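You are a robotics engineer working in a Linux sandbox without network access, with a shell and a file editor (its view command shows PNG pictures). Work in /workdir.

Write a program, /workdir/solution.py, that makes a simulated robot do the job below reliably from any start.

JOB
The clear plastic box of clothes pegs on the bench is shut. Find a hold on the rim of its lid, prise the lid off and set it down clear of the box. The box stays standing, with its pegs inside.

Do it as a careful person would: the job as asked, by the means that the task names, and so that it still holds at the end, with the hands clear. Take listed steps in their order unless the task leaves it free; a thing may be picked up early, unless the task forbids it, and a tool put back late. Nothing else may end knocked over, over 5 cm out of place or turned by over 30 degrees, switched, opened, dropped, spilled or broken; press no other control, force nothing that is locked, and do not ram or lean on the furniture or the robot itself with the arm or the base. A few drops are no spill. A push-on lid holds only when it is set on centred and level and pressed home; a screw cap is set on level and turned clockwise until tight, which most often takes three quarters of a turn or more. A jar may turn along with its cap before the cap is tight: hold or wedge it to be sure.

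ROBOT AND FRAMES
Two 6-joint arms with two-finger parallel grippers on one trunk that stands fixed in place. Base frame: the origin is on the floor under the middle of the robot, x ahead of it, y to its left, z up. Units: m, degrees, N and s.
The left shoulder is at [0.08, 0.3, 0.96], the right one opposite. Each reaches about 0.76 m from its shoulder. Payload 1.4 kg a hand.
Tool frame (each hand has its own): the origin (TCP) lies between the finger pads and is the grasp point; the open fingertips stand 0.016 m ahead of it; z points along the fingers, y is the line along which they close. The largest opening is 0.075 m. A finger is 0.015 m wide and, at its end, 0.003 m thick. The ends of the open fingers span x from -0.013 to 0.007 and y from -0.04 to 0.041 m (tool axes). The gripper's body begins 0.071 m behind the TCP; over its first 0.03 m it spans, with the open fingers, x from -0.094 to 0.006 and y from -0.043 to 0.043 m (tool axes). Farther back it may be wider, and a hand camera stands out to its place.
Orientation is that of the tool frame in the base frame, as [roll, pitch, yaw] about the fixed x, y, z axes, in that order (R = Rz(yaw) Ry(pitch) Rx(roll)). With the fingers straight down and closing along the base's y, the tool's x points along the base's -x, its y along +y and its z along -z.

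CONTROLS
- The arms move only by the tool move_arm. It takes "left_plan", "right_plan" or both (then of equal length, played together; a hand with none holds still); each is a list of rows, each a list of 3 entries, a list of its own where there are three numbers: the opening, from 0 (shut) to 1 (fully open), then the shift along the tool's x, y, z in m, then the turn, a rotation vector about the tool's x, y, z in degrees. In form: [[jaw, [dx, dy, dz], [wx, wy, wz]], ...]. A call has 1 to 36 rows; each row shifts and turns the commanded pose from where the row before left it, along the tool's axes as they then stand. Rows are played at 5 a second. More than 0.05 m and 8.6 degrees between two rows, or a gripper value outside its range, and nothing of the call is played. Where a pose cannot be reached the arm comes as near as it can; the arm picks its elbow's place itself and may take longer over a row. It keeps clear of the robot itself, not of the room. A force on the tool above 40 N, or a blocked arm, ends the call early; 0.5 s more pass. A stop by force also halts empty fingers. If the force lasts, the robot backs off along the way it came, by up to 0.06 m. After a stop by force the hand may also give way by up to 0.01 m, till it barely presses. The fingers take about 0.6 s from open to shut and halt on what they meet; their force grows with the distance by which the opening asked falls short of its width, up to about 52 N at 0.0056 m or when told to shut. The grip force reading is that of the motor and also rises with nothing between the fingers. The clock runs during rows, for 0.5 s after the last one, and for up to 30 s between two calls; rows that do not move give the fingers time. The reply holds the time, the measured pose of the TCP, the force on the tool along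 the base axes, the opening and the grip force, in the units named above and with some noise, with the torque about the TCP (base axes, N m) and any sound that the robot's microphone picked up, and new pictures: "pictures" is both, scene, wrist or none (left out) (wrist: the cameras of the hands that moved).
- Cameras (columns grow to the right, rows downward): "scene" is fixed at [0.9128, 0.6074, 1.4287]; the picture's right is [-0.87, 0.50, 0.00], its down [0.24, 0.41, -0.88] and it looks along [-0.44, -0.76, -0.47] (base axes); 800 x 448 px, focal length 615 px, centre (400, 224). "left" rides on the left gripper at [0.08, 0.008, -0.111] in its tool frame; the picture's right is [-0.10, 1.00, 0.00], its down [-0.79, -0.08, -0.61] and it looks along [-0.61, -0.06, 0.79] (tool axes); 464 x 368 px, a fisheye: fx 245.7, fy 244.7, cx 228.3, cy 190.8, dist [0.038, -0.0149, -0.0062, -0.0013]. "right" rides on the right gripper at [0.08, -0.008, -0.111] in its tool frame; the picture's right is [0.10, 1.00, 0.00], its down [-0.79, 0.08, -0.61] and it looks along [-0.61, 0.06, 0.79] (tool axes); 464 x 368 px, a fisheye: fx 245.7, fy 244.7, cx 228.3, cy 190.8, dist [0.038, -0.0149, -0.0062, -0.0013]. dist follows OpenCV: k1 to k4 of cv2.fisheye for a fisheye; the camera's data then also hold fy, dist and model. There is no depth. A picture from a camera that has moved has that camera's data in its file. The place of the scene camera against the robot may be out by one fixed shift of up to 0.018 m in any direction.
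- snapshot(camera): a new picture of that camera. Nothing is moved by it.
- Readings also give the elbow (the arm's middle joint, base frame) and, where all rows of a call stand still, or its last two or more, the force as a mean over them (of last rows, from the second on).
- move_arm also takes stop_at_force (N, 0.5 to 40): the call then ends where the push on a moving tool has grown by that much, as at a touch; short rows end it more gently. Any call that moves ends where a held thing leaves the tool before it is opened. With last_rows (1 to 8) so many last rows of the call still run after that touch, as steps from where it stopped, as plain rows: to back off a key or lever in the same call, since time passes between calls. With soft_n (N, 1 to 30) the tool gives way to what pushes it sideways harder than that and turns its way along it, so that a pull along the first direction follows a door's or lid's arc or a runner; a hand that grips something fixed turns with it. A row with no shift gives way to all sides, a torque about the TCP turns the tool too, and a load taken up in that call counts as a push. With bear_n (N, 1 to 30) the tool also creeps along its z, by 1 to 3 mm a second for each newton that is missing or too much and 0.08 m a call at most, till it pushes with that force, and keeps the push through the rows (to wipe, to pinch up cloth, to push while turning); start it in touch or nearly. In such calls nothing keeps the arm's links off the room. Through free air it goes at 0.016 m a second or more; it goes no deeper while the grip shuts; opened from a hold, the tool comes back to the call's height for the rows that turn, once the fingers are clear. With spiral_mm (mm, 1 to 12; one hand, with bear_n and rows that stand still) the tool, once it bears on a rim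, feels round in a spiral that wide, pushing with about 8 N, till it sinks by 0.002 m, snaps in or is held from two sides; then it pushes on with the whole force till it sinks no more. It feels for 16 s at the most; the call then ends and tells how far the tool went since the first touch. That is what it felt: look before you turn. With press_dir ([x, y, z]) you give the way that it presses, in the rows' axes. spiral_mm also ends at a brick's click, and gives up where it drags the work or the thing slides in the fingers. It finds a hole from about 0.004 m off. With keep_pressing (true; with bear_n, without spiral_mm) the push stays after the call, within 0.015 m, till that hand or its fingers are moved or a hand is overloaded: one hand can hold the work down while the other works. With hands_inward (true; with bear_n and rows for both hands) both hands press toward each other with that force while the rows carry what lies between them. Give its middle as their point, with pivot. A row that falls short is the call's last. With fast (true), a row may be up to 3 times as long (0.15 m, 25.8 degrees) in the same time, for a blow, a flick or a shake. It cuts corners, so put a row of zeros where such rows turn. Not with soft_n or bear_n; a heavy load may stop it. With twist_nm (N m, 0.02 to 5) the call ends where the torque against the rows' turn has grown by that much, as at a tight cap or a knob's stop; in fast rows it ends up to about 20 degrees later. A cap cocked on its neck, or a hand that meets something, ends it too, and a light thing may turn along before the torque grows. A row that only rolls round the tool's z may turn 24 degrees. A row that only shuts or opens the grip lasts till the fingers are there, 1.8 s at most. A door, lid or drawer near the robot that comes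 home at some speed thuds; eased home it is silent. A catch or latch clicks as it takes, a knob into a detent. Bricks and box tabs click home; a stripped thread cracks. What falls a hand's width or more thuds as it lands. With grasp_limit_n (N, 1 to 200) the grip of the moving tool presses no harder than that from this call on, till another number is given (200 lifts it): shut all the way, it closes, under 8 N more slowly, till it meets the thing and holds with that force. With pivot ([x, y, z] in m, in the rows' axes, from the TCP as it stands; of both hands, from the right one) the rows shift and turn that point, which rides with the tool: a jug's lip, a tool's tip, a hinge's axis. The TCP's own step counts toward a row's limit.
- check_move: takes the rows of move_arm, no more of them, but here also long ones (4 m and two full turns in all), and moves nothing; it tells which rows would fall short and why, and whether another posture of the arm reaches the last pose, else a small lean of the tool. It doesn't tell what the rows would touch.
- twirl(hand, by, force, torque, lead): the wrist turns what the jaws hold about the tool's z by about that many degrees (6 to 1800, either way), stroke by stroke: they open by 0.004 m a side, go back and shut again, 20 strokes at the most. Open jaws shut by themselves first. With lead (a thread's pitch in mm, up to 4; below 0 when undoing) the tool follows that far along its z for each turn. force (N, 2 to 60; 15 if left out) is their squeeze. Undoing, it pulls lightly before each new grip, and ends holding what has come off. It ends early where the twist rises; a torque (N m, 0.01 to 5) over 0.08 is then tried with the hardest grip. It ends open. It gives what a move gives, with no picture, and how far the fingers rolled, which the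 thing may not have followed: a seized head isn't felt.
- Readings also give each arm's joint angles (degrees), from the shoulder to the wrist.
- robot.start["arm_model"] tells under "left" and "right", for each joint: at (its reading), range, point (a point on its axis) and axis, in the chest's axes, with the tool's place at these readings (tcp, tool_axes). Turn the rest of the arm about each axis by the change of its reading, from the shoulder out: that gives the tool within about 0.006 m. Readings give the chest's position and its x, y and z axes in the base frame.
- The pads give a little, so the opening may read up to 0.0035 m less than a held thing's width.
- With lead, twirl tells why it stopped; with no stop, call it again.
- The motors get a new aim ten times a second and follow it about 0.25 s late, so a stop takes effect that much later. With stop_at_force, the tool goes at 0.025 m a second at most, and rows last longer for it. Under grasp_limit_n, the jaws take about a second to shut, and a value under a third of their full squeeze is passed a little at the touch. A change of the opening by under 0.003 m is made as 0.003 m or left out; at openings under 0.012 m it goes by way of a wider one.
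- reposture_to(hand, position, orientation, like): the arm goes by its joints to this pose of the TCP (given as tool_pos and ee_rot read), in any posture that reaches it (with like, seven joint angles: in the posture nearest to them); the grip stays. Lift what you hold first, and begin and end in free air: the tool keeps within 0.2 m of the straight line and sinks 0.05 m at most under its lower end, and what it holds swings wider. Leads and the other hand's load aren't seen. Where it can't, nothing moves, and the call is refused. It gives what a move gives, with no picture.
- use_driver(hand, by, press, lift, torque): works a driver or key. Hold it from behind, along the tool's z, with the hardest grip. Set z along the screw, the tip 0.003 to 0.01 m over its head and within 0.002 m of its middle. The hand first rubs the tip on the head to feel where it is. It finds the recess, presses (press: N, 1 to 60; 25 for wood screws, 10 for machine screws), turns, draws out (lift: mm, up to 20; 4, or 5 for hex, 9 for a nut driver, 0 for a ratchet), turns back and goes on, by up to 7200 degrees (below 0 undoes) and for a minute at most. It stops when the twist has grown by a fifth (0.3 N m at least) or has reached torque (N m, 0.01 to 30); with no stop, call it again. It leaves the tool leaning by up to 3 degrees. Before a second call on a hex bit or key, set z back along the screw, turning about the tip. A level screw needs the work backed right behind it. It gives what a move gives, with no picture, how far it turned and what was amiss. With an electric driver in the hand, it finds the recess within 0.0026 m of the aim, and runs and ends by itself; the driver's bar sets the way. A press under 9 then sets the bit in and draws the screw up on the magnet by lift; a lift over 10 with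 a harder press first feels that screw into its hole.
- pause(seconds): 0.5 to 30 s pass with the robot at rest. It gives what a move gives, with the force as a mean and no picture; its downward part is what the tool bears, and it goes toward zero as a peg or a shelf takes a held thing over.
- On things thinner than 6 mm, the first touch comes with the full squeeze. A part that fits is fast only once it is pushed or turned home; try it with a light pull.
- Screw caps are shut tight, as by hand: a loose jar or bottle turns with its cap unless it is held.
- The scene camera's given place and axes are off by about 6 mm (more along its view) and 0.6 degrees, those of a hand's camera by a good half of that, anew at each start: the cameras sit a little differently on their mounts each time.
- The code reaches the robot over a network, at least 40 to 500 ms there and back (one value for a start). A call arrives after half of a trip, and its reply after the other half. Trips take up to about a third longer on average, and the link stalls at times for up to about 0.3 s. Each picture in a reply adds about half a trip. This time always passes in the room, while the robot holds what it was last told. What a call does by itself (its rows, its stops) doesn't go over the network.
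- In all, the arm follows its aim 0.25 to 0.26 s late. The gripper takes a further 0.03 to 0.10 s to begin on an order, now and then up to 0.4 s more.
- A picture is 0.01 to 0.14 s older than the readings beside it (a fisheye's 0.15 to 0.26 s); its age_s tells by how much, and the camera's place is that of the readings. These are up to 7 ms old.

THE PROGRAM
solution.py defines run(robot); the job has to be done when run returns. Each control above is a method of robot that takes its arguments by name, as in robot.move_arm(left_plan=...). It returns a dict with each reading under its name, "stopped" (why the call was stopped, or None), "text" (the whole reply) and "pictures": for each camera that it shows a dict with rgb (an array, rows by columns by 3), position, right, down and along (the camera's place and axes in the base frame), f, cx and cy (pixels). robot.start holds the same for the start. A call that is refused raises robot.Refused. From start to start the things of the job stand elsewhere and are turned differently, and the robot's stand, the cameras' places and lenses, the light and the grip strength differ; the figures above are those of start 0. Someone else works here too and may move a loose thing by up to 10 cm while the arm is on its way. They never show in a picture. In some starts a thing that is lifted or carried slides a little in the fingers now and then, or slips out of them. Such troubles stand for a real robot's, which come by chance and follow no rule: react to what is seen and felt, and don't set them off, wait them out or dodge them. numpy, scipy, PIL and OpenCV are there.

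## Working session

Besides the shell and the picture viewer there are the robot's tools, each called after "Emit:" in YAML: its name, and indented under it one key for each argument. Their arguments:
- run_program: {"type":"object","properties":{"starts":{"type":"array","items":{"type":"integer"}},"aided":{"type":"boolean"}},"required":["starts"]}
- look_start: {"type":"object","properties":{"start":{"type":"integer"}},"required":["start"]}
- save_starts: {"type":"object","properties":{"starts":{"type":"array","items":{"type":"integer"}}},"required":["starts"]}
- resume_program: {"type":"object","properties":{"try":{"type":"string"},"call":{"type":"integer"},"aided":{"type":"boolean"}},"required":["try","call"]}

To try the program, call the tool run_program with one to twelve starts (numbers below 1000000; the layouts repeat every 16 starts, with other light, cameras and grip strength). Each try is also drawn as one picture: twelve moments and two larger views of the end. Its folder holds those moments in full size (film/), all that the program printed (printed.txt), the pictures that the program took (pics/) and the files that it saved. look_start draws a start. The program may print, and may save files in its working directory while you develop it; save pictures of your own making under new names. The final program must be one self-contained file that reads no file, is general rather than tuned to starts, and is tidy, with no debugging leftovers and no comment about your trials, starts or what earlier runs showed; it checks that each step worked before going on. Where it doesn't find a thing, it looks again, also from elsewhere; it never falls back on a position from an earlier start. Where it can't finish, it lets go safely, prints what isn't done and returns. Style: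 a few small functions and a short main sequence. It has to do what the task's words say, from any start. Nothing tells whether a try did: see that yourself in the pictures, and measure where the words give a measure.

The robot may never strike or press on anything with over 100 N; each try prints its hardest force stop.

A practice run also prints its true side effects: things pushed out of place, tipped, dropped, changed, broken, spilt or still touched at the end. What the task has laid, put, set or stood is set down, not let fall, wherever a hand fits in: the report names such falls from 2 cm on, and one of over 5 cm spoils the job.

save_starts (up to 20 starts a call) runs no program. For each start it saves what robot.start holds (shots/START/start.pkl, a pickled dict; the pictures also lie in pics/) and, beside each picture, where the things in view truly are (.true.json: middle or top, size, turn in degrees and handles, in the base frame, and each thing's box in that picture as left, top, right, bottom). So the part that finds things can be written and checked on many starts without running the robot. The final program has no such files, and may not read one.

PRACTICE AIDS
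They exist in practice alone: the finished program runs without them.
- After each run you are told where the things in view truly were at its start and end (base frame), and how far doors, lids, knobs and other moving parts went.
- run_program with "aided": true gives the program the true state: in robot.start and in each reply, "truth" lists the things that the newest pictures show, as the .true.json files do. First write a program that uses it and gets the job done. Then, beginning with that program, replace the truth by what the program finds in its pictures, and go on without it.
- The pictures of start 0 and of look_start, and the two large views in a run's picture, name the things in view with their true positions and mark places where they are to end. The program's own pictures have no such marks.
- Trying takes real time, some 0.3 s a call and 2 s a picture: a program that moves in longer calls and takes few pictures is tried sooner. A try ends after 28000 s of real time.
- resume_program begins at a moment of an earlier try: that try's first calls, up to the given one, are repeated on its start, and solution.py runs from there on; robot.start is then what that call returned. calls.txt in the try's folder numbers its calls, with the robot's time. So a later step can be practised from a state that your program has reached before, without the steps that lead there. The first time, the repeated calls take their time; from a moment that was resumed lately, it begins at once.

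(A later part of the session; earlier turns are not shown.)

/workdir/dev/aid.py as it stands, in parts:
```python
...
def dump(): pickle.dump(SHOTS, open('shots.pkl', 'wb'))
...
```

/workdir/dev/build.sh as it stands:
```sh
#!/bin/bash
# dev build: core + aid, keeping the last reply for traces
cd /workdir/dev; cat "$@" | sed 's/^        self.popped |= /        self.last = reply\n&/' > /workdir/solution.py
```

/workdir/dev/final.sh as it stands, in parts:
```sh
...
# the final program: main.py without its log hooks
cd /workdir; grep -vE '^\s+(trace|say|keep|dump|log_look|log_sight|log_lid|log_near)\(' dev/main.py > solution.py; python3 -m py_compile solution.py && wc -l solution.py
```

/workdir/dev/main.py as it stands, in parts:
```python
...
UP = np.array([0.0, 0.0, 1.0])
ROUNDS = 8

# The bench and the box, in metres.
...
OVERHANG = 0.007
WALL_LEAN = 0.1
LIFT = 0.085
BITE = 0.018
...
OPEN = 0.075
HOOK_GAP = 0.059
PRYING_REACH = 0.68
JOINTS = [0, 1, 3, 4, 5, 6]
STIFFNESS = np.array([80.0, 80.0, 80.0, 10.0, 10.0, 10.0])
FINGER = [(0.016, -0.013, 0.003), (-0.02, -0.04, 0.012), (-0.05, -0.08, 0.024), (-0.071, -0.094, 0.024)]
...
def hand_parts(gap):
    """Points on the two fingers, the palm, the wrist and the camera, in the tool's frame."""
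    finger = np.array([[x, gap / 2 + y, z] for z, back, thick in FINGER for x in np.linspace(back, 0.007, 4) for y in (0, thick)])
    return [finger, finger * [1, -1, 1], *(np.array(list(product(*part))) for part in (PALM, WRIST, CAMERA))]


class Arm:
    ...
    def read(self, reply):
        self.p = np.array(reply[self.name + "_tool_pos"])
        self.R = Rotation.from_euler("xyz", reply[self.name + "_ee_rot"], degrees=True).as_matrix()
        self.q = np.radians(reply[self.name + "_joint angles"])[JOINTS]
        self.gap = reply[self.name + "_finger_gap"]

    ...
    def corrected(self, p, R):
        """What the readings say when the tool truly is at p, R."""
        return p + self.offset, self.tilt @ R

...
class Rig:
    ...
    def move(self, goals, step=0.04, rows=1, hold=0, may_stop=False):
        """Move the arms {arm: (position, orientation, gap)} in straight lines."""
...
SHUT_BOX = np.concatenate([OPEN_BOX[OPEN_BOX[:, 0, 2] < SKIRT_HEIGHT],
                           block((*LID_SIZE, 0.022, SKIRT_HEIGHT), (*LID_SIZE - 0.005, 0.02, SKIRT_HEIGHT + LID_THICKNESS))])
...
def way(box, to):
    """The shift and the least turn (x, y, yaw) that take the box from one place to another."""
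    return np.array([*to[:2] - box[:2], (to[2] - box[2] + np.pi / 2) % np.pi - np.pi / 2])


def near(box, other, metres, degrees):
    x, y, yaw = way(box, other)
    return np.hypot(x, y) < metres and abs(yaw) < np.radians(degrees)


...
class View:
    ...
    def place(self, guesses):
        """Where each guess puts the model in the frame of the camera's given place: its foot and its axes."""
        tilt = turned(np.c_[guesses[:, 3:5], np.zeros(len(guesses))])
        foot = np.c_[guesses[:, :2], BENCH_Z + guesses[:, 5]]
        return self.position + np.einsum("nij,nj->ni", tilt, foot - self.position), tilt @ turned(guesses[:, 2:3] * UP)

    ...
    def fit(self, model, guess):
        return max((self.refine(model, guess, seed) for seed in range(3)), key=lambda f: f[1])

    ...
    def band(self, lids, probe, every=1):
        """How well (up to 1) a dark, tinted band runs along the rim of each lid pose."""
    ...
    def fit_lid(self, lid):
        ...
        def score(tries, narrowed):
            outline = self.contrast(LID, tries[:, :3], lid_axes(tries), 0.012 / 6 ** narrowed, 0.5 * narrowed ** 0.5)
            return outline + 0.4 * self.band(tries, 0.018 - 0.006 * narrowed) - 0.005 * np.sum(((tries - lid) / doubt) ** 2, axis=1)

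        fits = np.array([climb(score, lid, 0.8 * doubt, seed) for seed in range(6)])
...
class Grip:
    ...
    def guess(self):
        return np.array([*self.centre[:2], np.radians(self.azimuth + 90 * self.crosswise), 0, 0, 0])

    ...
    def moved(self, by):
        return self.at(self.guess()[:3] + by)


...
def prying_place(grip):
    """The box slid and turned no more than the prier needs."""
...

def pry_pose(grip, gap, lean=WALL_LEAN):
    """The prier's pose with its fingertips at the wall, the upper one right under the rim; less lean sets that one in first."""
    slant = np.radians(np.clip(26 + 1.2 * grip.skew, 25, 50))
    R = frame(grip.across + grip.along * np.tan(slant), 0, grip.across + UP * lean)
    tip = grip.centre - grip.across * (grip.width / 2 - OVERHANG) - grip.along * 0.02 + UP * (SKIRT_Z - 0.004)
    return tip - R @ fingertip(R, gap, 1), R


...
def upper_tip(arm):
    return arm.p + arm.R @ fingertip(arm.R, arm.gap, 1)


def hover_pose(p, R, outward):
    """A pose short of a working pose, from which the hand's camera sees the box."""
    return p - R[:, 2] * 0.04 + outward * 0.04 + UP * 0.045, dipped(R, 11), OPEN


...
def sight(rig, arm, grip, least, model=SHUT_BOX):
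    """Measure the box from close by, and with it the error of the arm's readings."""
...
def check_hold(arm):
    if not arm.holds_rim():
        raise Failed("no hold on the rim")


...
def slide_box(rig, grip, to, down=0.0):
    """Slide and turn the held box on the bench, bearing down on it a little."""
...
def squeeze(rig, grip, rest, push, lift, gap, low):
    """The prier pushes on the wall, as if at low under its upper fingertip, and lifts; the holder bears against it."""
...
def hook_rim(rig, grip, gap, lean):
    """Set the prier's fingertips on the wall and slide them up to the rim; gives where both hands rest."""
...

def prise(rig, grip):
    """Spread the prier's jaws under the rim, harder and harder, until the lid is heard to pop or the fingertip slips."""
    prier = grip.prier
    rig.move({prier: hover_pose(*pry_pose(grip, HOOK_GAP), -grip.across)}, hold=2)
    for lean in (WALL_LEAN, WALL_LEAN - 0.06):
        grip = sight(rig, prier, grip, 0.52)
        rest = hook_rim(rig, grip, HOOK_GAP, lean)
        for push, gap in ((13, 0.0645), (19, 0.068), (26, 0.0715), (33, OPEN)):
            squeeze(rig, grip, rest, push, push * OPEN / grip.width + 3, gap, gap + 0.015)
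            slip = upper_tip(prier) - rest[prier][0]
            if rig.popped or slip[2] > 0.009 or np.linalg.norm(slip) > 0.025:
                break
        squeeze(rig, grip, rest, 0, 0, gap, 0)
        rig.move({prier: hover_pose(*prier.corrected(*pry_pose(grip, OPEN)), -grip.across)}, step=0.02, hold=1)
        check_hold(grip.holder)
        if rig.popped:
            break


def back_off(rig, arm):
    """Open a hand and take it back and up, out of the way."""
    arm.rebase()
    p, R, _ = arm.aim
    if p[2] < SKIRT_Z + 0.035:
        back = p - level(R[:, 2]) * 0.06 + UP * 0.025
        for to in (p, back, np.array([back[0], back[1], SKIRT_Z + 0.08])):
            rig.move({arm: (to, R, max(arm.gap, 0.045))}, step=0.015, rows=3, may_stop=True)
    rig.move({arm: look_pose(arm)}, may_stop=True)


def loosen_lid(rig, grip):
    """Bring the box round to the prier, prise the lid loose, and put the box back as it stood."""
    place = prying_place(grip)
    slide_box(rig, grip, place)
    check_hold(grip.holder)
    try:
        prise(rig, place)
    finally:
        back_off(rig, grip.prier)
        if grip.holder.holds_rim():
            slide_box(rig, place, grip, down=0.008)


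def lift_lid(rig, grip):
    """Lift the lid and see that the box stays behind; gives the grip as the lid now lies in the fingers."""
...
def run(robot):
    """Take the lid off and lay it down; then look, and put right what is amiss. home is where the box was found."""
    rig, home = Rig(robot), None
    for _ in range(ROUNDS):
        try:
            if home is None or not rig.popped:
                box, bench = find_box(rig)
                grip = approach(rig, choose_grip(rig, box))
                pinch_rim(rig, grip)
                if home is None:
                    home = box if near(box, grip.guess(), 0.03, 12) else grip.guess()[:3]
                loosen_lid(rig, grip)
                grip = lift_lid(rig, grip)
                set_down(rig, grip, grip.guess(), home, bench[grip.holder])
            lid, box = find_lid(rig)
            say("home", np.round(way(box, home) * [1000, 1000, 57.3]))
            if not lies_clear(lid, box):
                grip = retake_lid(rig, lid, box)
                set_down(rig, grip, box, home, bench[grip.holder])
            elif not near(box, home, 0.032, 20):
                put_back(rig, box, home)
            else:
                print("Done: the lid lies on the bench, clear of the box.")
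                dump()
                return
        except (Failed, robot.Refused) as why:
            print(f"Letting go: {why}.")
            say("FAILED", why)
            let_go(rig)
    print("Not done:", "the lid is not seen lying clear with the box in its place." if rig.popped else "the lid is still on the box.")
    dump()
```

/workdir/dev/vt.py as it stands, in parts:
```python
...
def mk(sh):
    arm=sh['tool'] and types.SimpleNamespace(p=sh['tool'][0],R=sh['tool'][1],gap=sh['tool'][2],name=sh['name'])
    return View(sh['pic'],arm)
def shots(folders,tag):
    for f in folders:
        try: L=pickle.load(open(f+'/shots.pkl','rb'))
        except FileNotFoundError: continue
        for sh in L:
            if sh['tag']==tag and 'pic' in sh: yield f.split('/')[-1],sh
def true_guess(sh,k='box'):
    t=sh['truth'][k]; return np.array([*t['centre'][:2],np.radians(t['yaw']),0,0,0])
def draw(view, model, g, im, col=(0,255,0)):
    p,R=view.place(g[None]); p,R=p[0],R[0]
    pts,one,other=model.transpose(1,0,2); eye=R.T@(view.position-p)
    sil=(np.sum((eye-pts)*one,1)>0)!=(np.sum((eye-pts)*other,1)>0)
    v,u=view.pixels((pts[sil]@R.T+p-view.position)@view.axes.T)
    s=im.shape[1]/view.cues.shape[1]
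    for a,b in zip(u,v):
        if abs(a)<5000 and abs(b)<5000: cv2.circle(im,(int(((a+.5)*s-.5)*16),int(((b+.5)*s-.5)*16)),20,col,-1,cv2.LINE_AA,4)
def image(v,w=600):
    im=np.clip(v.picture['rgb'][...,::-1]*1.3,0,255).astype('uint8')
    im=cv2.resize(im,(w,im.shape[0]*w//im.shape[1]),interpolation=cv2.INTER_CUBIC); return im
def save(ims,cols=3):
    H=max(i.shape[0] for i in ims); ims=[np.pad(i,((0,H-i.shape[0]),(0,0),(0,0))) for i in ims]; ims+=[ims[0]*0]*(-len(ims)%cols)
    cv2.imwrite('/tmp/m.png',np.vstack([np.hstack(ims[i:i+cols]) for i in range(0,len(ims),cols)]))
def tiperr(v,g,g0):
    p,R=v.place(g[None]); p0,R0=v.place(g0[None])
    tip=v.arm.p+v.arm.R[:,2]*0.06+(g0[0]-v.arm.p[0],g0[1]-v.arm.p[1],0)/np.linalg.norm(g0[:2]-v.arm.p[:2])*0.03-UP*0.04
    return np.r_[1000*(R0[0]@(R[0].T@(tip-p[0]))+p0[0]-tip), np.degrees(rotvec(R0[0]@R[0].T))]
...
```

```bash
cd /workdir && python3 - <<'E'
s=open('dev/main.py').read()
def rep(a,b):
    global s
    assert s.count(a)==1,(s.count(a),a)
    s=s.replace(a,b)
rep('''            slip = upper_tip(prier) - rest[prier][0]
            if rig.popped or slip[2] > 0.009 or np.linalg.norm(slip) > 0.025:
''','''            if rig.popped or has_slipped(prier, rest[prier][0], gap):
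''')
rep('''def prise(rig, grip):''','''def has_slipped(prier, place, gap):
    """Whether the upper fingertip has left its place, or has risen past the rim with the jaws meeting nothing."""
    shift = upper_tip(prier) - place
    return np.linalg.norm(shift) > 0.025 or (shift[2] > 0.007 and prier.gap > gap + 0.0003)


def prise(rig, grip):''')
# shorter lines
rep('''    """The prier's pose with its fingertips at the wall, the upper one right under the rim; less lean sets that one in first."""''',
    '''    """The prier's pose with its fingertips at the wall, the upper one under the rim; with less lean it touches first."""''')
rep('''    finger = np.array([[x, gap / 2 + y, z] for z, back, thick in FINGER for x in np.linspace(back, 0.007, 4) for y in (0, thick)])
''','''    finger = np.array([[x, gap / 2 + y, z] for z, back, thick in FINGER
                       for x in np.linspace(back, 0.007, 4) for y in (0, thick)])
''')
rep('''            return outline + 0.4 * self.band(tries, 0.018 - 0.006 * narrowed) - 0.005 * np.sum(((tries - lid) / doubt) ** 2, axis=1)
''','''            strayed = np.sum(((tries - lid) / doubt) ** 2, axis=1)
            return outline + 0.4 * self.band(tries, 0.018 - 0.006 * narrowed) - 0.005 * strayed
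''')
rep('''    print("Not done:", "the lid is not seen lying clear with the box in its place." if rig.popped else "the lid is still on the box.")
''','''    if rig.popped:
        print("Not done: the lid is loose, but it is not seen lying clear with the box in its place.")
    else:
        print("Not done: the lid is still on the box.")
''')
open('dev/main.py','w').write(s)
E
dev/build.sh main.py aid.py && python3 -m py_compile solution.py
```

```text
(no output)
```

Emit:
run_program:
  starts: [41010,23]
  aided: true

```text
start 41010: the program ran to its end; ended at 234 s after 158 calls; force stops 1, the hardest at 41 N; side effects: none; picture: runs/046_start41010/film.png
truly, at the start (base frame, m): storage box middle [0.59, 0.149, 0.897], turned 104.0 degrees; clothes peg middle [0.537, 0.188, 0.844], turned -171.0 degrees; peg jaw middle [0.533, 0.181, 0.844], turned to -0.0 degrees (shut 0.0, open 14.0); clothes peg middle [0.536, 0.163, 0.844], turned -169.0 degrees; peg jaw middle [0.533, 0.157, 0.844], turned to -0.0 degrees (shut 0.0, open 14.0); clothes peg middle [0.545, 0.14, 0.844], turned -167.0 degrees; peg jaw middle [0.542, 0.134, 0.844], turned to -0.0 degrees (shut 0.0, open 14.0); clothes peg middle [0.554, 0.118, 0.844], turned -165.0 degrees; clothes peg middle [0.623, 0.209, 0.844], turned -169.0 degrees; peg jaw middle [0.619, 0.203, 0.844], turned to -0.0 degrees (shut 0.0, open 14.0); peg jaw middle [0.551, 0.111, 0.844], turned to -0.0 degrees (shut 0.0, open 14.0); storage box lid middle [0.59, 0.149, 0.96], turned 104.0 degrees; clothes peg middle [0.553, 0.093, 0.844], turned -163.0 degrees; clothes peg middle [0.632, 0.186, 0.844], turned -167.0 degrees; peg jaw middle [0.628, 0.18, 0.844], turned to -0.0 degrees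 (shut 0.0, open 14.0); peg jaw middle [0.551, 0.086, 0.844], turned to -0.0 degrees (shut 0.0, open 14.0)
truly, at the end (base frame, m): storage box middle [0.58, 0.125, 0.897], turned 104.0 degrees; clothes peg middle [0.523, 0.17, 0.844], turned -171.0 degrees; peg jaw middle [0.52, 0.164, 0.844], turned to -0.0 degrees (shut 0.0, open 14.0); clothes peg middle [0.525, 0.147, 0.844], turned -169.0 degrees; peg jaw middle [0.521, 0.141, 0.844], turned to -0.0 degrees (shut 0.0, open 14.0); clothes peg middle [0.534, 0.123, 0.844], turned -166.0 degrees; clothes peg middle [0.611, 0.193, 0.844], turned -165.0 degrees; peg jaw middle [0.531, 0.117, 0.844], turned to -0.0 degrees (shut 0.0, open 14.0); peg jaw middle [0.608, 0.187, 0.844], turned to -0.0 degrees (shut 0.0, open 14.0); clothes peg middle [0.544, 0.097, 0.844], turned -164.0 degrees; clothes peg middle [0.62, 0.17, 0.844], turned -165.0 degrees; peg jaw middle [0.617, 0.163, 0.844], turned to -0.0 degrees (shut 0.0, open 14.0); peg jaw middle [0.541, 0.091, 0.844], turned to -0.0 degrees (shut 0.0, open 14.0); clothes peg middle [0.621, 0.145, 0.844], turned -162.0 degrees; peg jaw middle [0.618, 0.138, 0.844], turned to -0.0 degrees (shut 0.0, open 14.0); clothes peg middle [0.543, 0.071, 0.844], turned -162.0 degrees
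truly, parts that move: peg jaw turns from 0 (shut) to 14 (open) degrees: -0 at the start, -0 to -0 on the way, -0 at the end; peg jaw turns from 0 (shut) to 14 (open) degrees: -0 at the start, -0 to -0 on the way, -0 at the end; peg jaw turns from 0 (shut) to 14 (open) degrees: -0 at the start, -0 to -0 on the way, -0 at the end; peg jaw turns from 0 (shut) to 14 (open) degrees: -0 at the start, -0 to -0 on the way, -0 at the end; peg jaw turns from 0 (shut) to 14 (open) degrees: -0 at the start, -0 to -0 on the way, -0 at the end; peg jaw turns from 0 (shut) to 14 (open) degrees: -0 at the start, -0 to -0 on the way, -0 at the end; peg jaw turns from 0 (shut) to 14 (open) degrees: -0 at the start, -0 to -0 on the way, -0 at the end; peg jaw turns from 0 (shut) to 14 (open) degrees: -0 at the start, -0 to -0 on the way, -0 at the end
Letting go: the lid is still fast on the box.
Letting go: the lid is still fast on the box.
Done: the lid lies on the bench, clear of the box.

start 23: the program ran to its end; ended at 72 s after 45 calls; force stops 0; side effects: none; picture: runs/046_start23/film.png
truly, at the start (base frame, m): storage box middle [0.665, -0.1, 0.897], turned -93.0 degrees; clothes peg middle [0.616, -0.148, 0.844], turned -6.0 degrees; peg jaw middle [0.621, -0.143, 0.844], turned to -0.0 degrees (shut 0.0, open 14.0); clothes peg middle [0.614, -0.123, 0.844], turned -4.0 degrees; peg jaw middle [0.619, -0.118, 0.844], turned to -0.0 degrees (shut 0.0, open 14.0); clothes peg middle [0.622, -0.1, 0.844], turned -1.0 degrees; peg jaw middle [0.627, -0.094, 0.844], turned to -0.0 degrees (shut 0.0, open 14.0); clothes peg middle [0.62, -0.075, 0.844], turned 1.0 degrees; peg jaw middle [0.625, -0.07, 0.844], turned to -0.0 degrees (shut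 0.0, open 14.0); clothes peg middle [0.618, -0.051, 0.844], turned -6.0 degrees; peg jaw middle [0.624, -0.046, 0.844], turned to -0.0 degrees (shut 0.0, open 14.0); storage box lid middle [0.665, -0.1, 0.96], turned -93.0 degrees; clothes peg middle [0.705, -0.152, 0.844], turned -8.0 degrees; peg jaw middle [0.71, -0.148, 0.844], turned to -0.0 degrees (shut 0.0, open 14.0); clothes peg middle [0.712, -0.129, 0.844], turned -6.0 degrees; peg jaw middle [0.717, -0.124, 0.844], turned to -0.0 degrees (shut 0.0, open 14.0)
truly, at the end (base frame, m): storage box middle [0.652, -0.112, 0.897], turned -98.0 degrees; clothes peg middle [0.599, -0.155, 0.844], turned -11.0 degrees; peg jaw middle [0.604, -0.151, 0.844], turned to -0.0 degrees (shut 0.0, open 14.0); clothes peg middle [0.599, -0.131, 0.844], turned -9.0 degrees; storage box lid middle [0.647, 0.192, 0.842], turned 1.0 degrees; peg jaw middle [0.604, -0.126, 0.844], turned to -0.0 degrees (shut 0.0, open 14.0); clothes peg middle [0.609, -0.108, 0.844], turned -6.0 degrees; peg jaw middle [0.614, -0.103, 0.844], turned to -0.0 degrees (shut 0.0, open 14.0); clothes peg middle [0.609, -0.083, 0.844], turned -4.0 degrees; peg jaw middle [0.614, -0.078, 0.844], turned to -0.0 degrees (shut 0.0, open 14.0); clothes peg middle [0.687, -0.168, 0.844], turned -13.0 degrees; peg jaw middle [0.693, -0.164, 0.844], turned to -0.0 degrees (shut 0.0, open 14.0)
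truly, parts that move: peg jaw turns from 0 (shut) to 14 (open) degrees: -0 at the start, -0 to -0 on the way, -0 at the end; peg jaw turns from 0 (shut) to 14 (open) degrees: -0 at the start, -0 to -0 on the way, -0 at the end; peg jaw turns from 0 (shut) to 14 (open) degrees: -0 at the start, -0 to -0 on the way, -0 at the end; peg jaw turns from 0 (shut) to 14 (open) degrees: -0 at the start, -0 to -0 on the way, -0 at the end; peg jaw turns from 0 (shut) to 14 (open) degrees: -0 at the start, -0 to -0 on the way, -0 at the end; peg jaw turns from 0 (shut) to 14 (open) degrees: -0 at the start, -0 to -0 on the way, -0 at the end; peg jaw turns from 0 (shut) to 14 (open) degrees: -0 at the start, -0 to -0 on the way, -0 at the end; peg jaw turns from 0 (shut) to 14 (open) degrees: -0 at the start, -0 to -0 on the way, -0 at the end
Done: the lid lies on the bench, clear of the box.
```

```bash
cd /workdir; cut -c1-175 runs/046_start41010/say.txt | grep -vE '^(look|lid|low|before|lifted)'
```

```text
sight right s0.79 e[ 1. -6.] 0.9 tilt[2.1 2. ] dz-14
short gap 45.1 off [2. 3. 4.]  
pinched gap 12.7 off [-2. 16.  5.] box [588, 166, 897] 105 t0 lid [587, 165, 960] 105 t0 
slid 0 [0. 0.] w0.184 right gap 12.7 box [584, 161, 897] 106 t0 lid [584, 161, 960] 106 t0 
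sight left s0.69 e[-4. -3.] 0.1 tilt[-4.4  4.3] dz12
short gap 12.7 off [-4. -2. -2.]  
N7 U0 g59 n-87 t-21 z934 lean 5.3 gap 59.0/0 F 6,1,2 B 4,0  
N5 U5 g59 n-87 t-18 z948 lean 5.3 gap 58.8/0 F 4,-3,9 B 3,4  
N5 U7 g59 n-86 t-18 z950 lean 5.1 gap 58.8/0 F 5,-2,10 B 4,6  
N5 U9 g59 n-86 t-18 z954 lean 5.2 gap 58.8/0 F 5,-3,10 B 5,8  
N13 U8 g64 n-85 t-21 z969 lean 5.5 gap 65.3/2 F 13,0,7 B 12,8  
N0 U0 g64 n-87 t-18 z959 lean 5.9 gap 64.8/0 F 2,2,-2 B 0,2  
sight left s0.59 e[ 3. -1.] 2.8 tilt[-6.9 -0.6] dz-17
short gap 12.7 off [-6. 10. 17.]   left hand out of reach, approached as far as the arm can: row 5 (row 5: joint 4 at its end (1 is at the shoulder); short by 0.011 m and 3.0 
N7 U0 g59 n-114 t-24 z939 lean -1.2 gap 58.8/0 F -0,0,1 B 3,2  
N5 U5 g59 n-124 t-15 z963 lean -0.1 gap 58.8/0 F -0,-1,2 B 1,6  
N13 U8 g64 n-120 t-17 z975 lean 0.6 gap 65.0/1 F 5,2,4 B 8,8  
N0 U0 g64 n-112 t-11 z973 lean 0.4 gap 65.3/1 F 1,1,-5 B -2,1  
slid 0 [0. 0.] w0.184 right gap 12.5 box [569, 162, 897] 110 t0 lid [569, 162, 960] 110 t0 
likeness 0.98
FAILED the lid is still fast on the box
sight left s0.84 e[11. 15.] 0.8 tilt[-4.7  3.3] dz-17
short gap 45.1 off [-5.  0. -5.]  
pinched gap 12.7 off [ 11. -18.   3.] box [584, 143, 897] 107 t0 lid [584, 143, 960] 107 t0 
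slid 0 [  0. -42.] w0.184 left gap 12.7 box [579, 126, 897] 107 t0 lid [579, 126, 960] 107 t0 
sight right s0.62 e[-7. -7.] 0.1 tilt[1.9 1.5] dz-0
short gap 12.7 off [-4.  1. -1.]  
N7 U0 g59 n-91 t-21 z937 lean 5.6 gap 58.6/0 F 7,5,-2 B 8,-0  
N5 U5 g59 n-93 t-21 z942 lean 5.7 gap 58.8/1 F 5,-1,8 B 5,4  
N5 U7 g59 n-93 t-20 z948 lean 5.5 gap 58.3/0 F 6,-3,9 B 6,6  
N5 U9 g59 n-93 t-20 z949 lean 5.5 gap 58.3/0 F 6,-6,10 B 8,8  
N13 U8 g64 n-91 t-21 z952 lean 5.6 gap 63.4/0 F 13,-3,9 B 13,4  
N19 U11 g68 n-89 t-23 z954 lean 6.1 gap 66.7/0 F 19,-2,12 B 19,8  
N26 U14 g72 n-86 t-28 z961 lean 6.2 gap 72.5/4 F 27,-1,13 B 25,10  
N33 U16 g75 n-90 t-20 z957 lean 6.2 gap 74.9/0 F 3,6,1 B 5,4  stopped in row 4 (right hand): the force on the tool passed its limit at 41 N (the reading
N0 U0 g75 n-92 t-23 z957 lean 6.1 gap 74.9/0 F 3,-2,2 B 2,-0  
sight right s0.65 e[-7. -5.] -0.5 tilt[1.3 1.6] dz2
short gap 12.7 off [-1. -3. 14.]  
N7 U0 g59 n-97 t-19 z947 lean 2.8 gap 59.0/1 F 7,2,-3 B 7,-0  
N5 U5 g59 n-98 t-18 z955 lean 3.0 gap 58.8/0 F 5,-4,6 B 5,4  
N13 U8 g64 n-93 t-22 z966 lean 3.0 gap 65.3/3 F 12,-2,7 B 12,7  
N0 U0 g64 n-95 t-17 z962 lean 2.7 gap 64.8/0 F 3,3,-3 B 2,1  
slid 0 [ 0. 42.] w0.184 left gap 12.7 box [556, 134, 898] 97 t0 lid [556, 134, 960] 97 t0 
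likeness 0.88
FAILED the lid is still fast on the box
sight right s0.81 e[-1. -6.] 4.3 tilt[2.4 1.4] dz-16
short gap 44.9 off [ 2.  1. -0.]  
pinched gap 12.7 off [-3. 21.  7.] box [557, 164, 897] 99 t0 lid [557, 164, 960] 99 t0 
slid 0 [0. 0.] w0.184 right gap 12.7 box [555, 156, 898] 100 t0 lid [554, 156, 960] 100 t0 
sight left s0.68 e[-2. -2.] 0.7 tilt[-4.3  3.8] dz12
short gap 12.7 off [-3. -3. -1.]  
N7 U0 g59 n-89 t-20 z937 lean 5.5 gap 58.8/0 F 6,-1,1 B 4,-0  
N5 U5 g59 n-89 t-20 z948 lean 5.6 gap 58.6/0 F 5,-1,8 B 3,4  
N5 U7 g59 n-89 t-19 z951 lean 5.1 gap 58.8/0 F 5,-1,10 B 5,7  
N13 U8 g64 n-87 t-20 z957 lean 5.6 gap 64.8/0 F 12,1,6 B 12,7 POP  heard: pop
N0 U0 g64 n-89 t-19 z954 lean 5.6 gap 64.8/0 F 2,-1,-1 B 1,-0 POP 
slid 0 [0. 0.] w0.184 right gap 12.7 box [558, 147, 897] 101 t0 lid [558, 147, 967] 100 t4 
likeness -0.01
home [ 27. -20.   2.]
sight right s0.75 e[ 18. -12.] 2.9 tilt[2.3 7.9] dz6
bite 2.4
astride 14 gap 2.4 off [0. 0. 8.] box [558, 143, 898] 103 t0 
slid 2 [ 27. -20.] w0.184 right gap 2.4 box [580, 126, 899] 105 t1 
home [ 2.  1. -2.]
```

```bash
cd /workdir && cat > dev/t33.py <<'E'
# close sights: start the fit from zero tilt, or from the tilt that the first look found for this arm?
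from vt import *
from multiprocessing import Pool
def one(f):
    L=[sh for _,sh in shots([f],'look')][:3]; S=[sh for _,sh in shots([f],'sight') if 'box' in sh['truth'] and sh['truth'].get('lid',{}).get('centre',[0,0,0])[2]>0.95]
    if not S or 'box' not in L[0]['truth']: return []
    T={sh['name']:mk(sh).fit(SHUT_BOX,true_guess(L[0])+[0.005,0.005,0,0,0,0])[0] for sh in L[1:]}
    out=[]; rng=np.random.default_rng(1)
    for i,sh in enumerate(S):
        v=mk(sh); g=true_guess(sh)+np.r_[rng.normal(0,0.01,2),rng.normal(0,0.05),0,0,0]
        a=v.fit(SHUT_BOX,g); b=v.fit(SHUT_BOX,g+np.r_[0,0,0,T[sh['name']][3:5],0])
        best=max([a,b],key=lambda r:r[1]); ref=max([best,v.fit(SHUT_BOX,best[0])],key=lambda r:r[1])
        out.append((f[5:],i,sh['name'],np.degrees(T[sh['name']][3:5]),a,b,ref,tiperr(v,a[0],true_guess(sh)),tiperr(v,b[0],true_guess(sh)),tiperr(v,ref[0],true_guess(sh))))
    return out
if __name__=='__main__':
    F=sorted(glob.glob('runs/03[4789]_*')+glob.glob('runs/04[02456]_*'))
    with Pool(2) as p: R=sum(p.map(one,F,1),[])
    pickle.dump(R,open('/tmp/t33.pkl','wb'))
    print(len(R))
    for k,name in ((4,'zero'),(5,'look')):
        loss=np.array([r[6][1]-r[k][1] for r in R]); dz=np.array([r[k+3][2]-r[9][2] for r in R])
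        print(name,'loss>.02:',(loss>.02).sum(),'>.05:',(loss>.05).sum(),'dz sd',dz.std().round(1),'max',np.abs(dz).max().round(1))
    d=np.array([np.degrees(r[6][0][3:5])-r[3] for r in R]); print('tilt - look: sd',d.std(0).round(1),'tilt sd',np.array([np.degrees(r[6][0][3:5]) for r in R]).std(0).round(1))
    for r in R:
        if '41010' in r[0] and r[2]=='left': print(r[0][:3],r[1],*[f"s{x[1]:.2f} {np.degrees(x[0][3:5]).round(1)} z{e[2]:.0f} |" for x,e in zip(r[4:7],r[7:10])])
E
time OMP_NUM_THREADS=1 python3 dev/t33.py
```

```text
77
zero loss>.02: 0 >.05: 0 dz sd 0.4 max 2.7
look loss>.02: 0 >.05: 0 dz sd 0.1 max 0.6
tilt - look: sd [1.4 1.4] tilt sd [2.4 2.6]
042 1 s0.69 [-4.6  4.4] z-5 | s0.69 [-4.3  3.9] z-5 | s0.69 [-4.5  4.4] z-5 |
042 2 s0.69 [-4.9  3.2] z-6 | s0.69 [-4.7  3.2] z-5 | s0.69 [-4.9  3.2] z-6 |
042 3 s0.80 [-4.7  2.7] z8 | s0.80 [-4.7  2.7] z8 | s0.80 [-4.7  2.7] z8 |
044 1 s0.68 [-4.8  4.4] z-5 | s0.68 [-4.7  4.4] z-5 | s0.68 [-4.7  4.4] z-5 |
044 2 s0.66 [-3.8  4.8] z-13 | s0.66 [-3.8  4.7] z-13 | s0.66 [-3.8  4.8] z-13 |
046 1 s0.69 [-4.4  4.3] z-6 | s0.69 [-4.4  4.3] z-6 | s0.69 [-4.4  4.3] z-6 |
046 2 s0.59 [-6.8 -0.6] z5 | s0.59 [-6.8 -0.6] z5 | s0.59 [-6.7 -0.8] z5 |
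046 3 s0.84 [-4.6  3.3] z7 | s0.84 [-4.6  3.3] z7 | s0.84 [-4.6  3.3] z7 |
046 7 s0.68 [-4.4  3.9] z-6 | s0.68 [-4.3  3.9] z-6 | s0.68 [-4.2  3.8] z-6 |
real	1m9.575s
user	2m5.067s
sys	0m4.975s
```

```bash
cd /workdir && cat > dev/t34.py <<'E'
from vt import *
ims=[]
for run,idx in (('046',(1,2)),('044',(2,))):
    S=[sh for _,sh in shots([f'runs/{run}_start41010'],'sight')]
    for i in idx:
        sh=S[i]; v=mk(sh); g,s=v.fit(SHUT_BOX,true_guess(sh)); im=image(v,520); draw(v,SHUT_BOX,g,im); ims.append(im)
        print(run,i,sh['truth']['box']['centre'],sh['truth']['box']['tilt'],sh['pic'].get('age_s'),sh['tool'][0].round(3))
save(ims,3)
E
python3 dev/t34.py
```

```text
046 1 [0.584, 0.161, 0.897] 0 0.211 [0.503 0.302 0.968]
046 2 [0.588, 0.152, 0.901] 3 0.19 [0.484 0.305 0.953]
044 2 [0.588, 0.151, 0.9] 2 0.178 [0.491 0.308 0.952]
```

View /tmp/m.png

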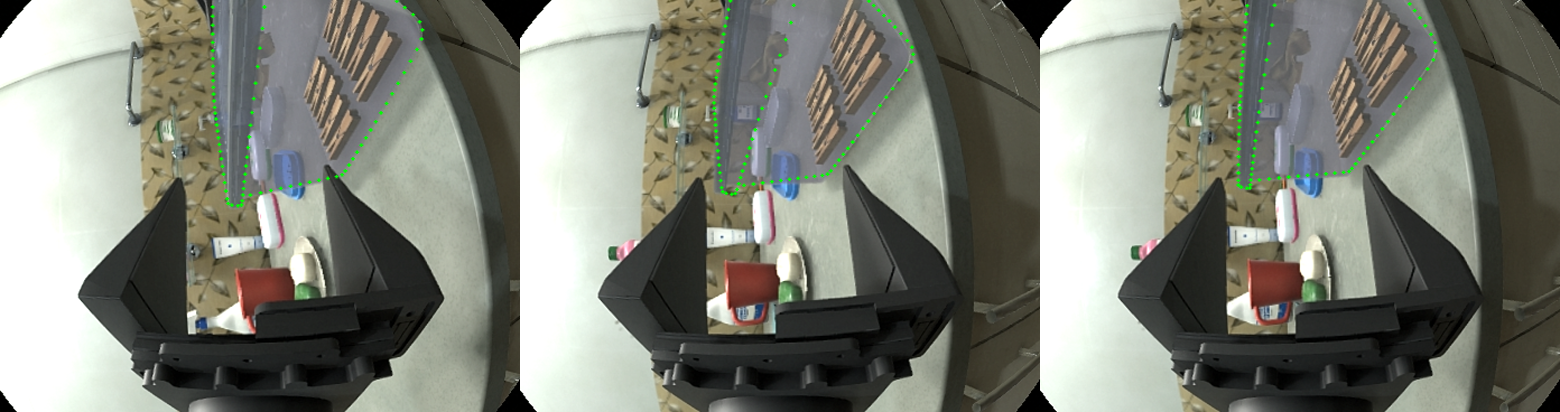

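```bash
cd /workdir && python3 - <<'E'
s=open('dev/main.py').read()
def rep(a,b):
    global s
    assert s.count(a)==1,(s.count(a),a)
    s=s.replace(a,b)
i=s.index('def prise(rig, grip):'); j=s.index('def back_off(')
s=s[:i]+'''def prise(rig, grip, lean):
    """Spread the prier's jaws under the rim, harder and harder, until the lid is heard to pop or the fingertip slips."""
    prier = grip.prier
    rig.move({prier: hover_pose(*pry_pose(grip, HOOK_GAP), -grip.across)}, hold=2)
    grip = sight(rig, prier, grip, 0.52)
    rest = hook_rim(rig, grip, HOOK_GAP, lean)
    for push, gap in ((13, 0.0645), (19, 0.068), (26, 0.0715), (31, OPEN)):
        squeeze(rig, grip, rest, push, push * OPEN / grip.width + 3, gap, gap + 0.015)
        if rig.popped or has_slipped(prier, rest[prier][0], gap):
            break
    squeeze(rig, grip, rest, 0, 0, gap, 0)
    rig.move({prier: hover_pose(*prier.corrected(*pry_pose(grip, OPEN)), -grip.across)}, step=0.02, hold=1)
    check_hold(grip.holder)


'''+s[j:]
rep("shift[2] > 0.007 and","shift[2] > 0.005 and")
rep('''def loosen_lid(rig, grip):
    """Bring the box round to the prier, prise the lid loose, and put the box back as it stood."""
    place = prying_place(grip)
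''','''def loosen_lid(rig, grip, back, lean):
    """Bring the box round to the prier, prise the lid loose, and slide the box back to where it belongs."""
    place = prying_place(back)
''')
rep("        prise(rig, place)\n","        prise(rig, place, lean)\n")
rep("slide_box(rig, place, grip, down=0.008)","slide_box(rig, place, back, down=0.008)")
rep('''                if home is None:
                    home = box if near(box, grip.guess(), 0.03, 12) else grip.guess()[:3]
                loosen_lid(rig, grip)
                grip = lift_lid(rig, grip)
''','''                box = box if near(box, grip.guess(), 0.03, 12) else grip.guess()[:3]
                home = box if home is None else home
                back = grip.moved(way(box, home))
                loosen_lid(rig, grip, back, LEANS[attempt % 2])
                grip = lift_lid(rig, back)
''')
rep("    for _ in range(ROUNDS):","    for attempt in range(ROUNDS):")
rep("ROUNDS = 8\n","ROUNDS = 10\n")
rep("WALL_LEAN = 0.1\n","")
rep("HOOK_GAP = 0.059\n","HOOK_GAP = 0.059\nLEANS = (0.1, 0.05)  # of the prying hand: as the box's wall leans, and with the upper fingertip touching first\n")
rep("lean=WALL_LEAN","lean=LEANS[0]")
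rep('''with its fingertips at the wall, the upper one under the rim; with less lean it touches first."""''','''with its fingertips at the wall, the upper one right under the rim."""''')
open('dev/main.py','w').write(s)
E
grep -n WALL_LEAN dev/main.py
dev/build.sh main.py aid.py && python3 -m py_compile solution.py
```

```text
(no output)
```

Emit:
run_program:
  starts: [41010,41010,41010]
  aided: true

```text
start 41010: the program ran to its end; ended at 129 s after 87 calls; force stops 0; side effects: none; picture: runs/047_start41010/film.png
truly, at the start (base frame, m): storage box middle [0.59, 0.149, 0.897], turned 104.0 degrees; clothes peg middle [0.537, 0.188, 0.844], turned -171.0 degrees; peg jaw middle [0.533, 0.181, 0.844], turned to -0.0 degrees (shut 0.0, open 14.0); clothes peg middle [0.536, 0.163, 0.844], turned -169.0 degrees; peg jaw middle [0.533, 0.157, 0.844], turned to -0.0 degrees (shut 0.0, open 14.0); clothes peg middle [0.545, 0.14, 0.844], turned -167.0 degrees; peg jaw middle [0.542, 0.134, 0.844], turned to -0.0 degrees (shut 0.0, open 14.0); clothes peg middle [0.554, 0.118, 0.844], turned -165.0 degrees; clothes peg middle [0.623, 0.209, 0.844], turned -169.0 degrees; peg jaw middle [0.619, 0.203, 0.844], turned to -0.0 degrees (shut 0.0, open 14.0); peg jaw middle [0.551, 0.111, 0.844], turned to -0.0 degrees (shut 0.0, open 14.0); storage box lid middle [0.59, 0.149, 0.96], turned 104.0 degrees; clothes peg middle [0.553, 0.093, 0.844], turned -163.0 degrees; clothes peg middle [0.632, 0.186, 0.844], turned -167.0 degrees; peg jaw middle [0.628, 0.18, 0.844], turned to -0.0 degrees (shut 0.0, open 14.0); peg jaw middle [0.551, 0.086, 0.844], turned to -0.0 degrees (shut 0.0, open 14.0)
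truly, at the end (base frame, m): storage box middle [0.583, 0.146, 0.897], turned 99.0 degrees; clothes peg middle [0.533, 0.189, 0.844], turned -176.0 degrees; peg jaw middle [0.528, 0.183, 0.844], turned to -0.0 degrees (shut 0.0, open 14.0); clothes peg middle [0.53, 0.163, 0.844], turned -174.0 degrees; peg jaw middle [0.526, 0.157, 0.844], turned to -0.0 degrees (shut 0.0, open 14.0); clothes peg middle [0.536, 0.139, 0.844], turned -171.0 degrees; peg jaw middle [0.532, 0.133, 0.844], turned to -0.0 degrees (shut 0.0, open 14.0); clothes peg middle [0.621, 0.203, 0.844], turned -173.0 degrees; clothes peg middle [0.544, 0.116, 0.844], turned -169.0 degrees; peg jaw middle [0.617, 0.197, 0.844], turned to -0.0 degrees (shut 0.0, open 14.0); peg jaw middle [0.54, 0.109, 0.844], turned to -0.0 degrees (shut 0.0, open 14.0); storage box lid middle [0.617, 0.497, 0.842], turned 163.0 degrees; clothes peg middle [0.628, 0.179, 0.844], turned -171.0 degrees; clothes peg middle [0.542, 0.091, 0.844], turned -169.0 degrees; peg jaw middle [0.624, 0.173, 0.844], turned to -0.0 degrees (shut 0.0, open 14.0); peg jaw middle [0.538, 0.085, 0.844], turned to -0.0 degrees (shut 0.0, open 14.0)
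truly, parts that move: peg jaw turns from 0 (shut) to 14 (open) degrees: -0 at the start, -0 to -0 on the way, -0 at the end; peg jaw turns from 0 (shut) to 14 (open) degrees: -0 at the start, -0 to -0 on the way, -0 at the end; peg jaw turns from 0 (shut) to 14 (open) degrees: -0 at the start, -0 to -0 on the way, -0 at the end; peg jaw turns from 0 (shut) to 14 (open) degrees: -0 at the start, -0 to -0 on the way, -0 at the end; peg jaw turns from 0 (shut) to 14 (open) degrees: -0 at the start, -0 to -0 on the way, -0 at the end; peg jaw turns from 0 (shut) to 14 (open) degrees: -0 at the start, -0 to -0 on the way, -0 at the end; peg jaw turns from 0 (shut) to 14 (open) degrees: -0 at the start, -0 to -0 on the way, -0 at the end; peg jaw turns from 0 (shut) to 14 (open) degrees: -0 at the start, -0 to -0 on the way, -0 at the end
Letting go: the lid is still fast on the box.
Done: the lid lies on the bench, clear of the box.
```

```bash
cd /workdir && cut -c1-150 runs/047_start41010/say.txt | grep -vE '^(look|lid|low|before|short)'
# stress: the first two rounds' pries lean out so far that the fingertip misses
cat > dev/x5.py <<'E'
# dev only: the first pries lean out so far that the upper tip misses
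_hook = hook_rim
def hook_rim(rig, grip, gap, lean):
    rig.tries = getattr(rig, 'tries', 0) + 1
    return _hook(rig, grip, gap, 0.24 if rig.tries < 4 else lean)
E
dev/build.sh main.py aid.py x5.py && python3 -m py_compile solution.py
```

```text
sight right s0.80 e[ 4. -4.] 2.2 tilt[1.8 3.2] dz-14
pinched gap 12.5 off [-3. 18.  6.] box [586, 169, 897] 105 t0 lid [586, 169, 960] 105 t0 
slid -1 [0. 0.] w0.184 right gap 12.5 box [584, 160, 897] 105 t0 lid [584, 160, 960] 105 t0 
sight left s0.70 e[-1. -1.] -0.8 tilt[-4.5  4.4] dz13
N7 U0 g59 n-88 t-21 z937 lean 5.7 gap 58.8/0 F 8,2,1 B 5,-2  
N5 U5 g59 n-87 t-19 z948 lean 5.5 gap 58.8/0 F 5,1,6 B 5,3  
N5 U7 g59 n-87 t-18 z949 lean 5.3 gap 58.8/0 F 5,2,6 B 5,5  
N5 U9 g59 n-87 t-18 z952 lean 5.6 gap 58.8/0 F 5,1,8 B 5,8  
N13 U8 g64 n-86 t-20 z955 lean 5.4 gap 63.8/0 F 12,-0,10 B 13,7  
N19 U11 g68 n-85 t-21 z960 lean 5.9 gap 68.2/1 F 19,-0,12 B 18,9  
N26 U14 g72 n-78 t-34 z966 lean 4.6 gap 71.5/2 F 25,1,13 B 25,12  
N31 U16 g75 n-85 t-28 z963 lean 4.8 gap 74.4/0 F 4,0,-1 B 3,4  stopped in row 4 (right hand): the arm was blocked; the commanded pose is now the measu
N0 U0 g75 n-80 t-29 z962 lean 5.2 gap 74.4/0 F 3,0,0 B 1,-1  
slid 1 [0. 0.] w0.184 right gap 12.7 box [574, 150, 897] 114 t0 lid [574, 150, 960] 114 t0 
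lifted gap 12.7 off [  1.   2. -62.] box [566, 147, 916] 114 t9 lid [575, 151, 978] 114 t9 
likeness 0.99
FAILED the lid is still fast on the box
sight left s0.83 e[10. 14.] 0.8 tilt[-4.8  2.8] dz-16
pinched gap 12.7 off [ 13. -17.   3.] box [574, 142, 897] 114 t0 lid [574, 142, 960] 114 t0 
slid -11 [ 26. -58.] w0.184 left gap 12.7 box [591, 109, 898] 103 t1 lid [591, 109, 960] 103 t1 
sight right s0.62 e[-5. -5.] 0.4 tilt[2.6 1.8] dz-2
N7 U0 g59 n-90 t-22 z937 lean 2.8 gap 58.6/0 F 7,2,-2 B 8,2  
N5 U5 g59 n-92 t-19 z946 lean 2.9 gap 58.8/1 F 6,-6,8 B 8,7  
N5 U7 g59 n-93 t-18 z948 lean 3.0 gap 58.8/0 F 6,-5,10 B 6,4  
N5 U9 g59 n-93 t-18 z950 lean 2.8 gap 58.8/0 F 5,-5,10 B 7,7  
N13 U8 g64 n-90 t-20 z954 lean 3.2 gap 64.8/1 F 12,-1,9 B 13,6 POP  heard: pop
N0 U0 g64 n-94 t-18 z950 lean 3.0 gap 64.6/0 F 3,5,-0 B 0,-0 POP 
slid 0 [ 0. 58.] w0.184 left gap 12.7 box [583, 146, 897] 99 t0 lid [584, 152, 964] 101 t2 
lifted gap 12.7 off [  1.   2. -23.] box [583, 146, 897] 99 t0 lid [586, 154, 1025] 101 t2 
likeness -0.05
home [9. 6. 3.]
```

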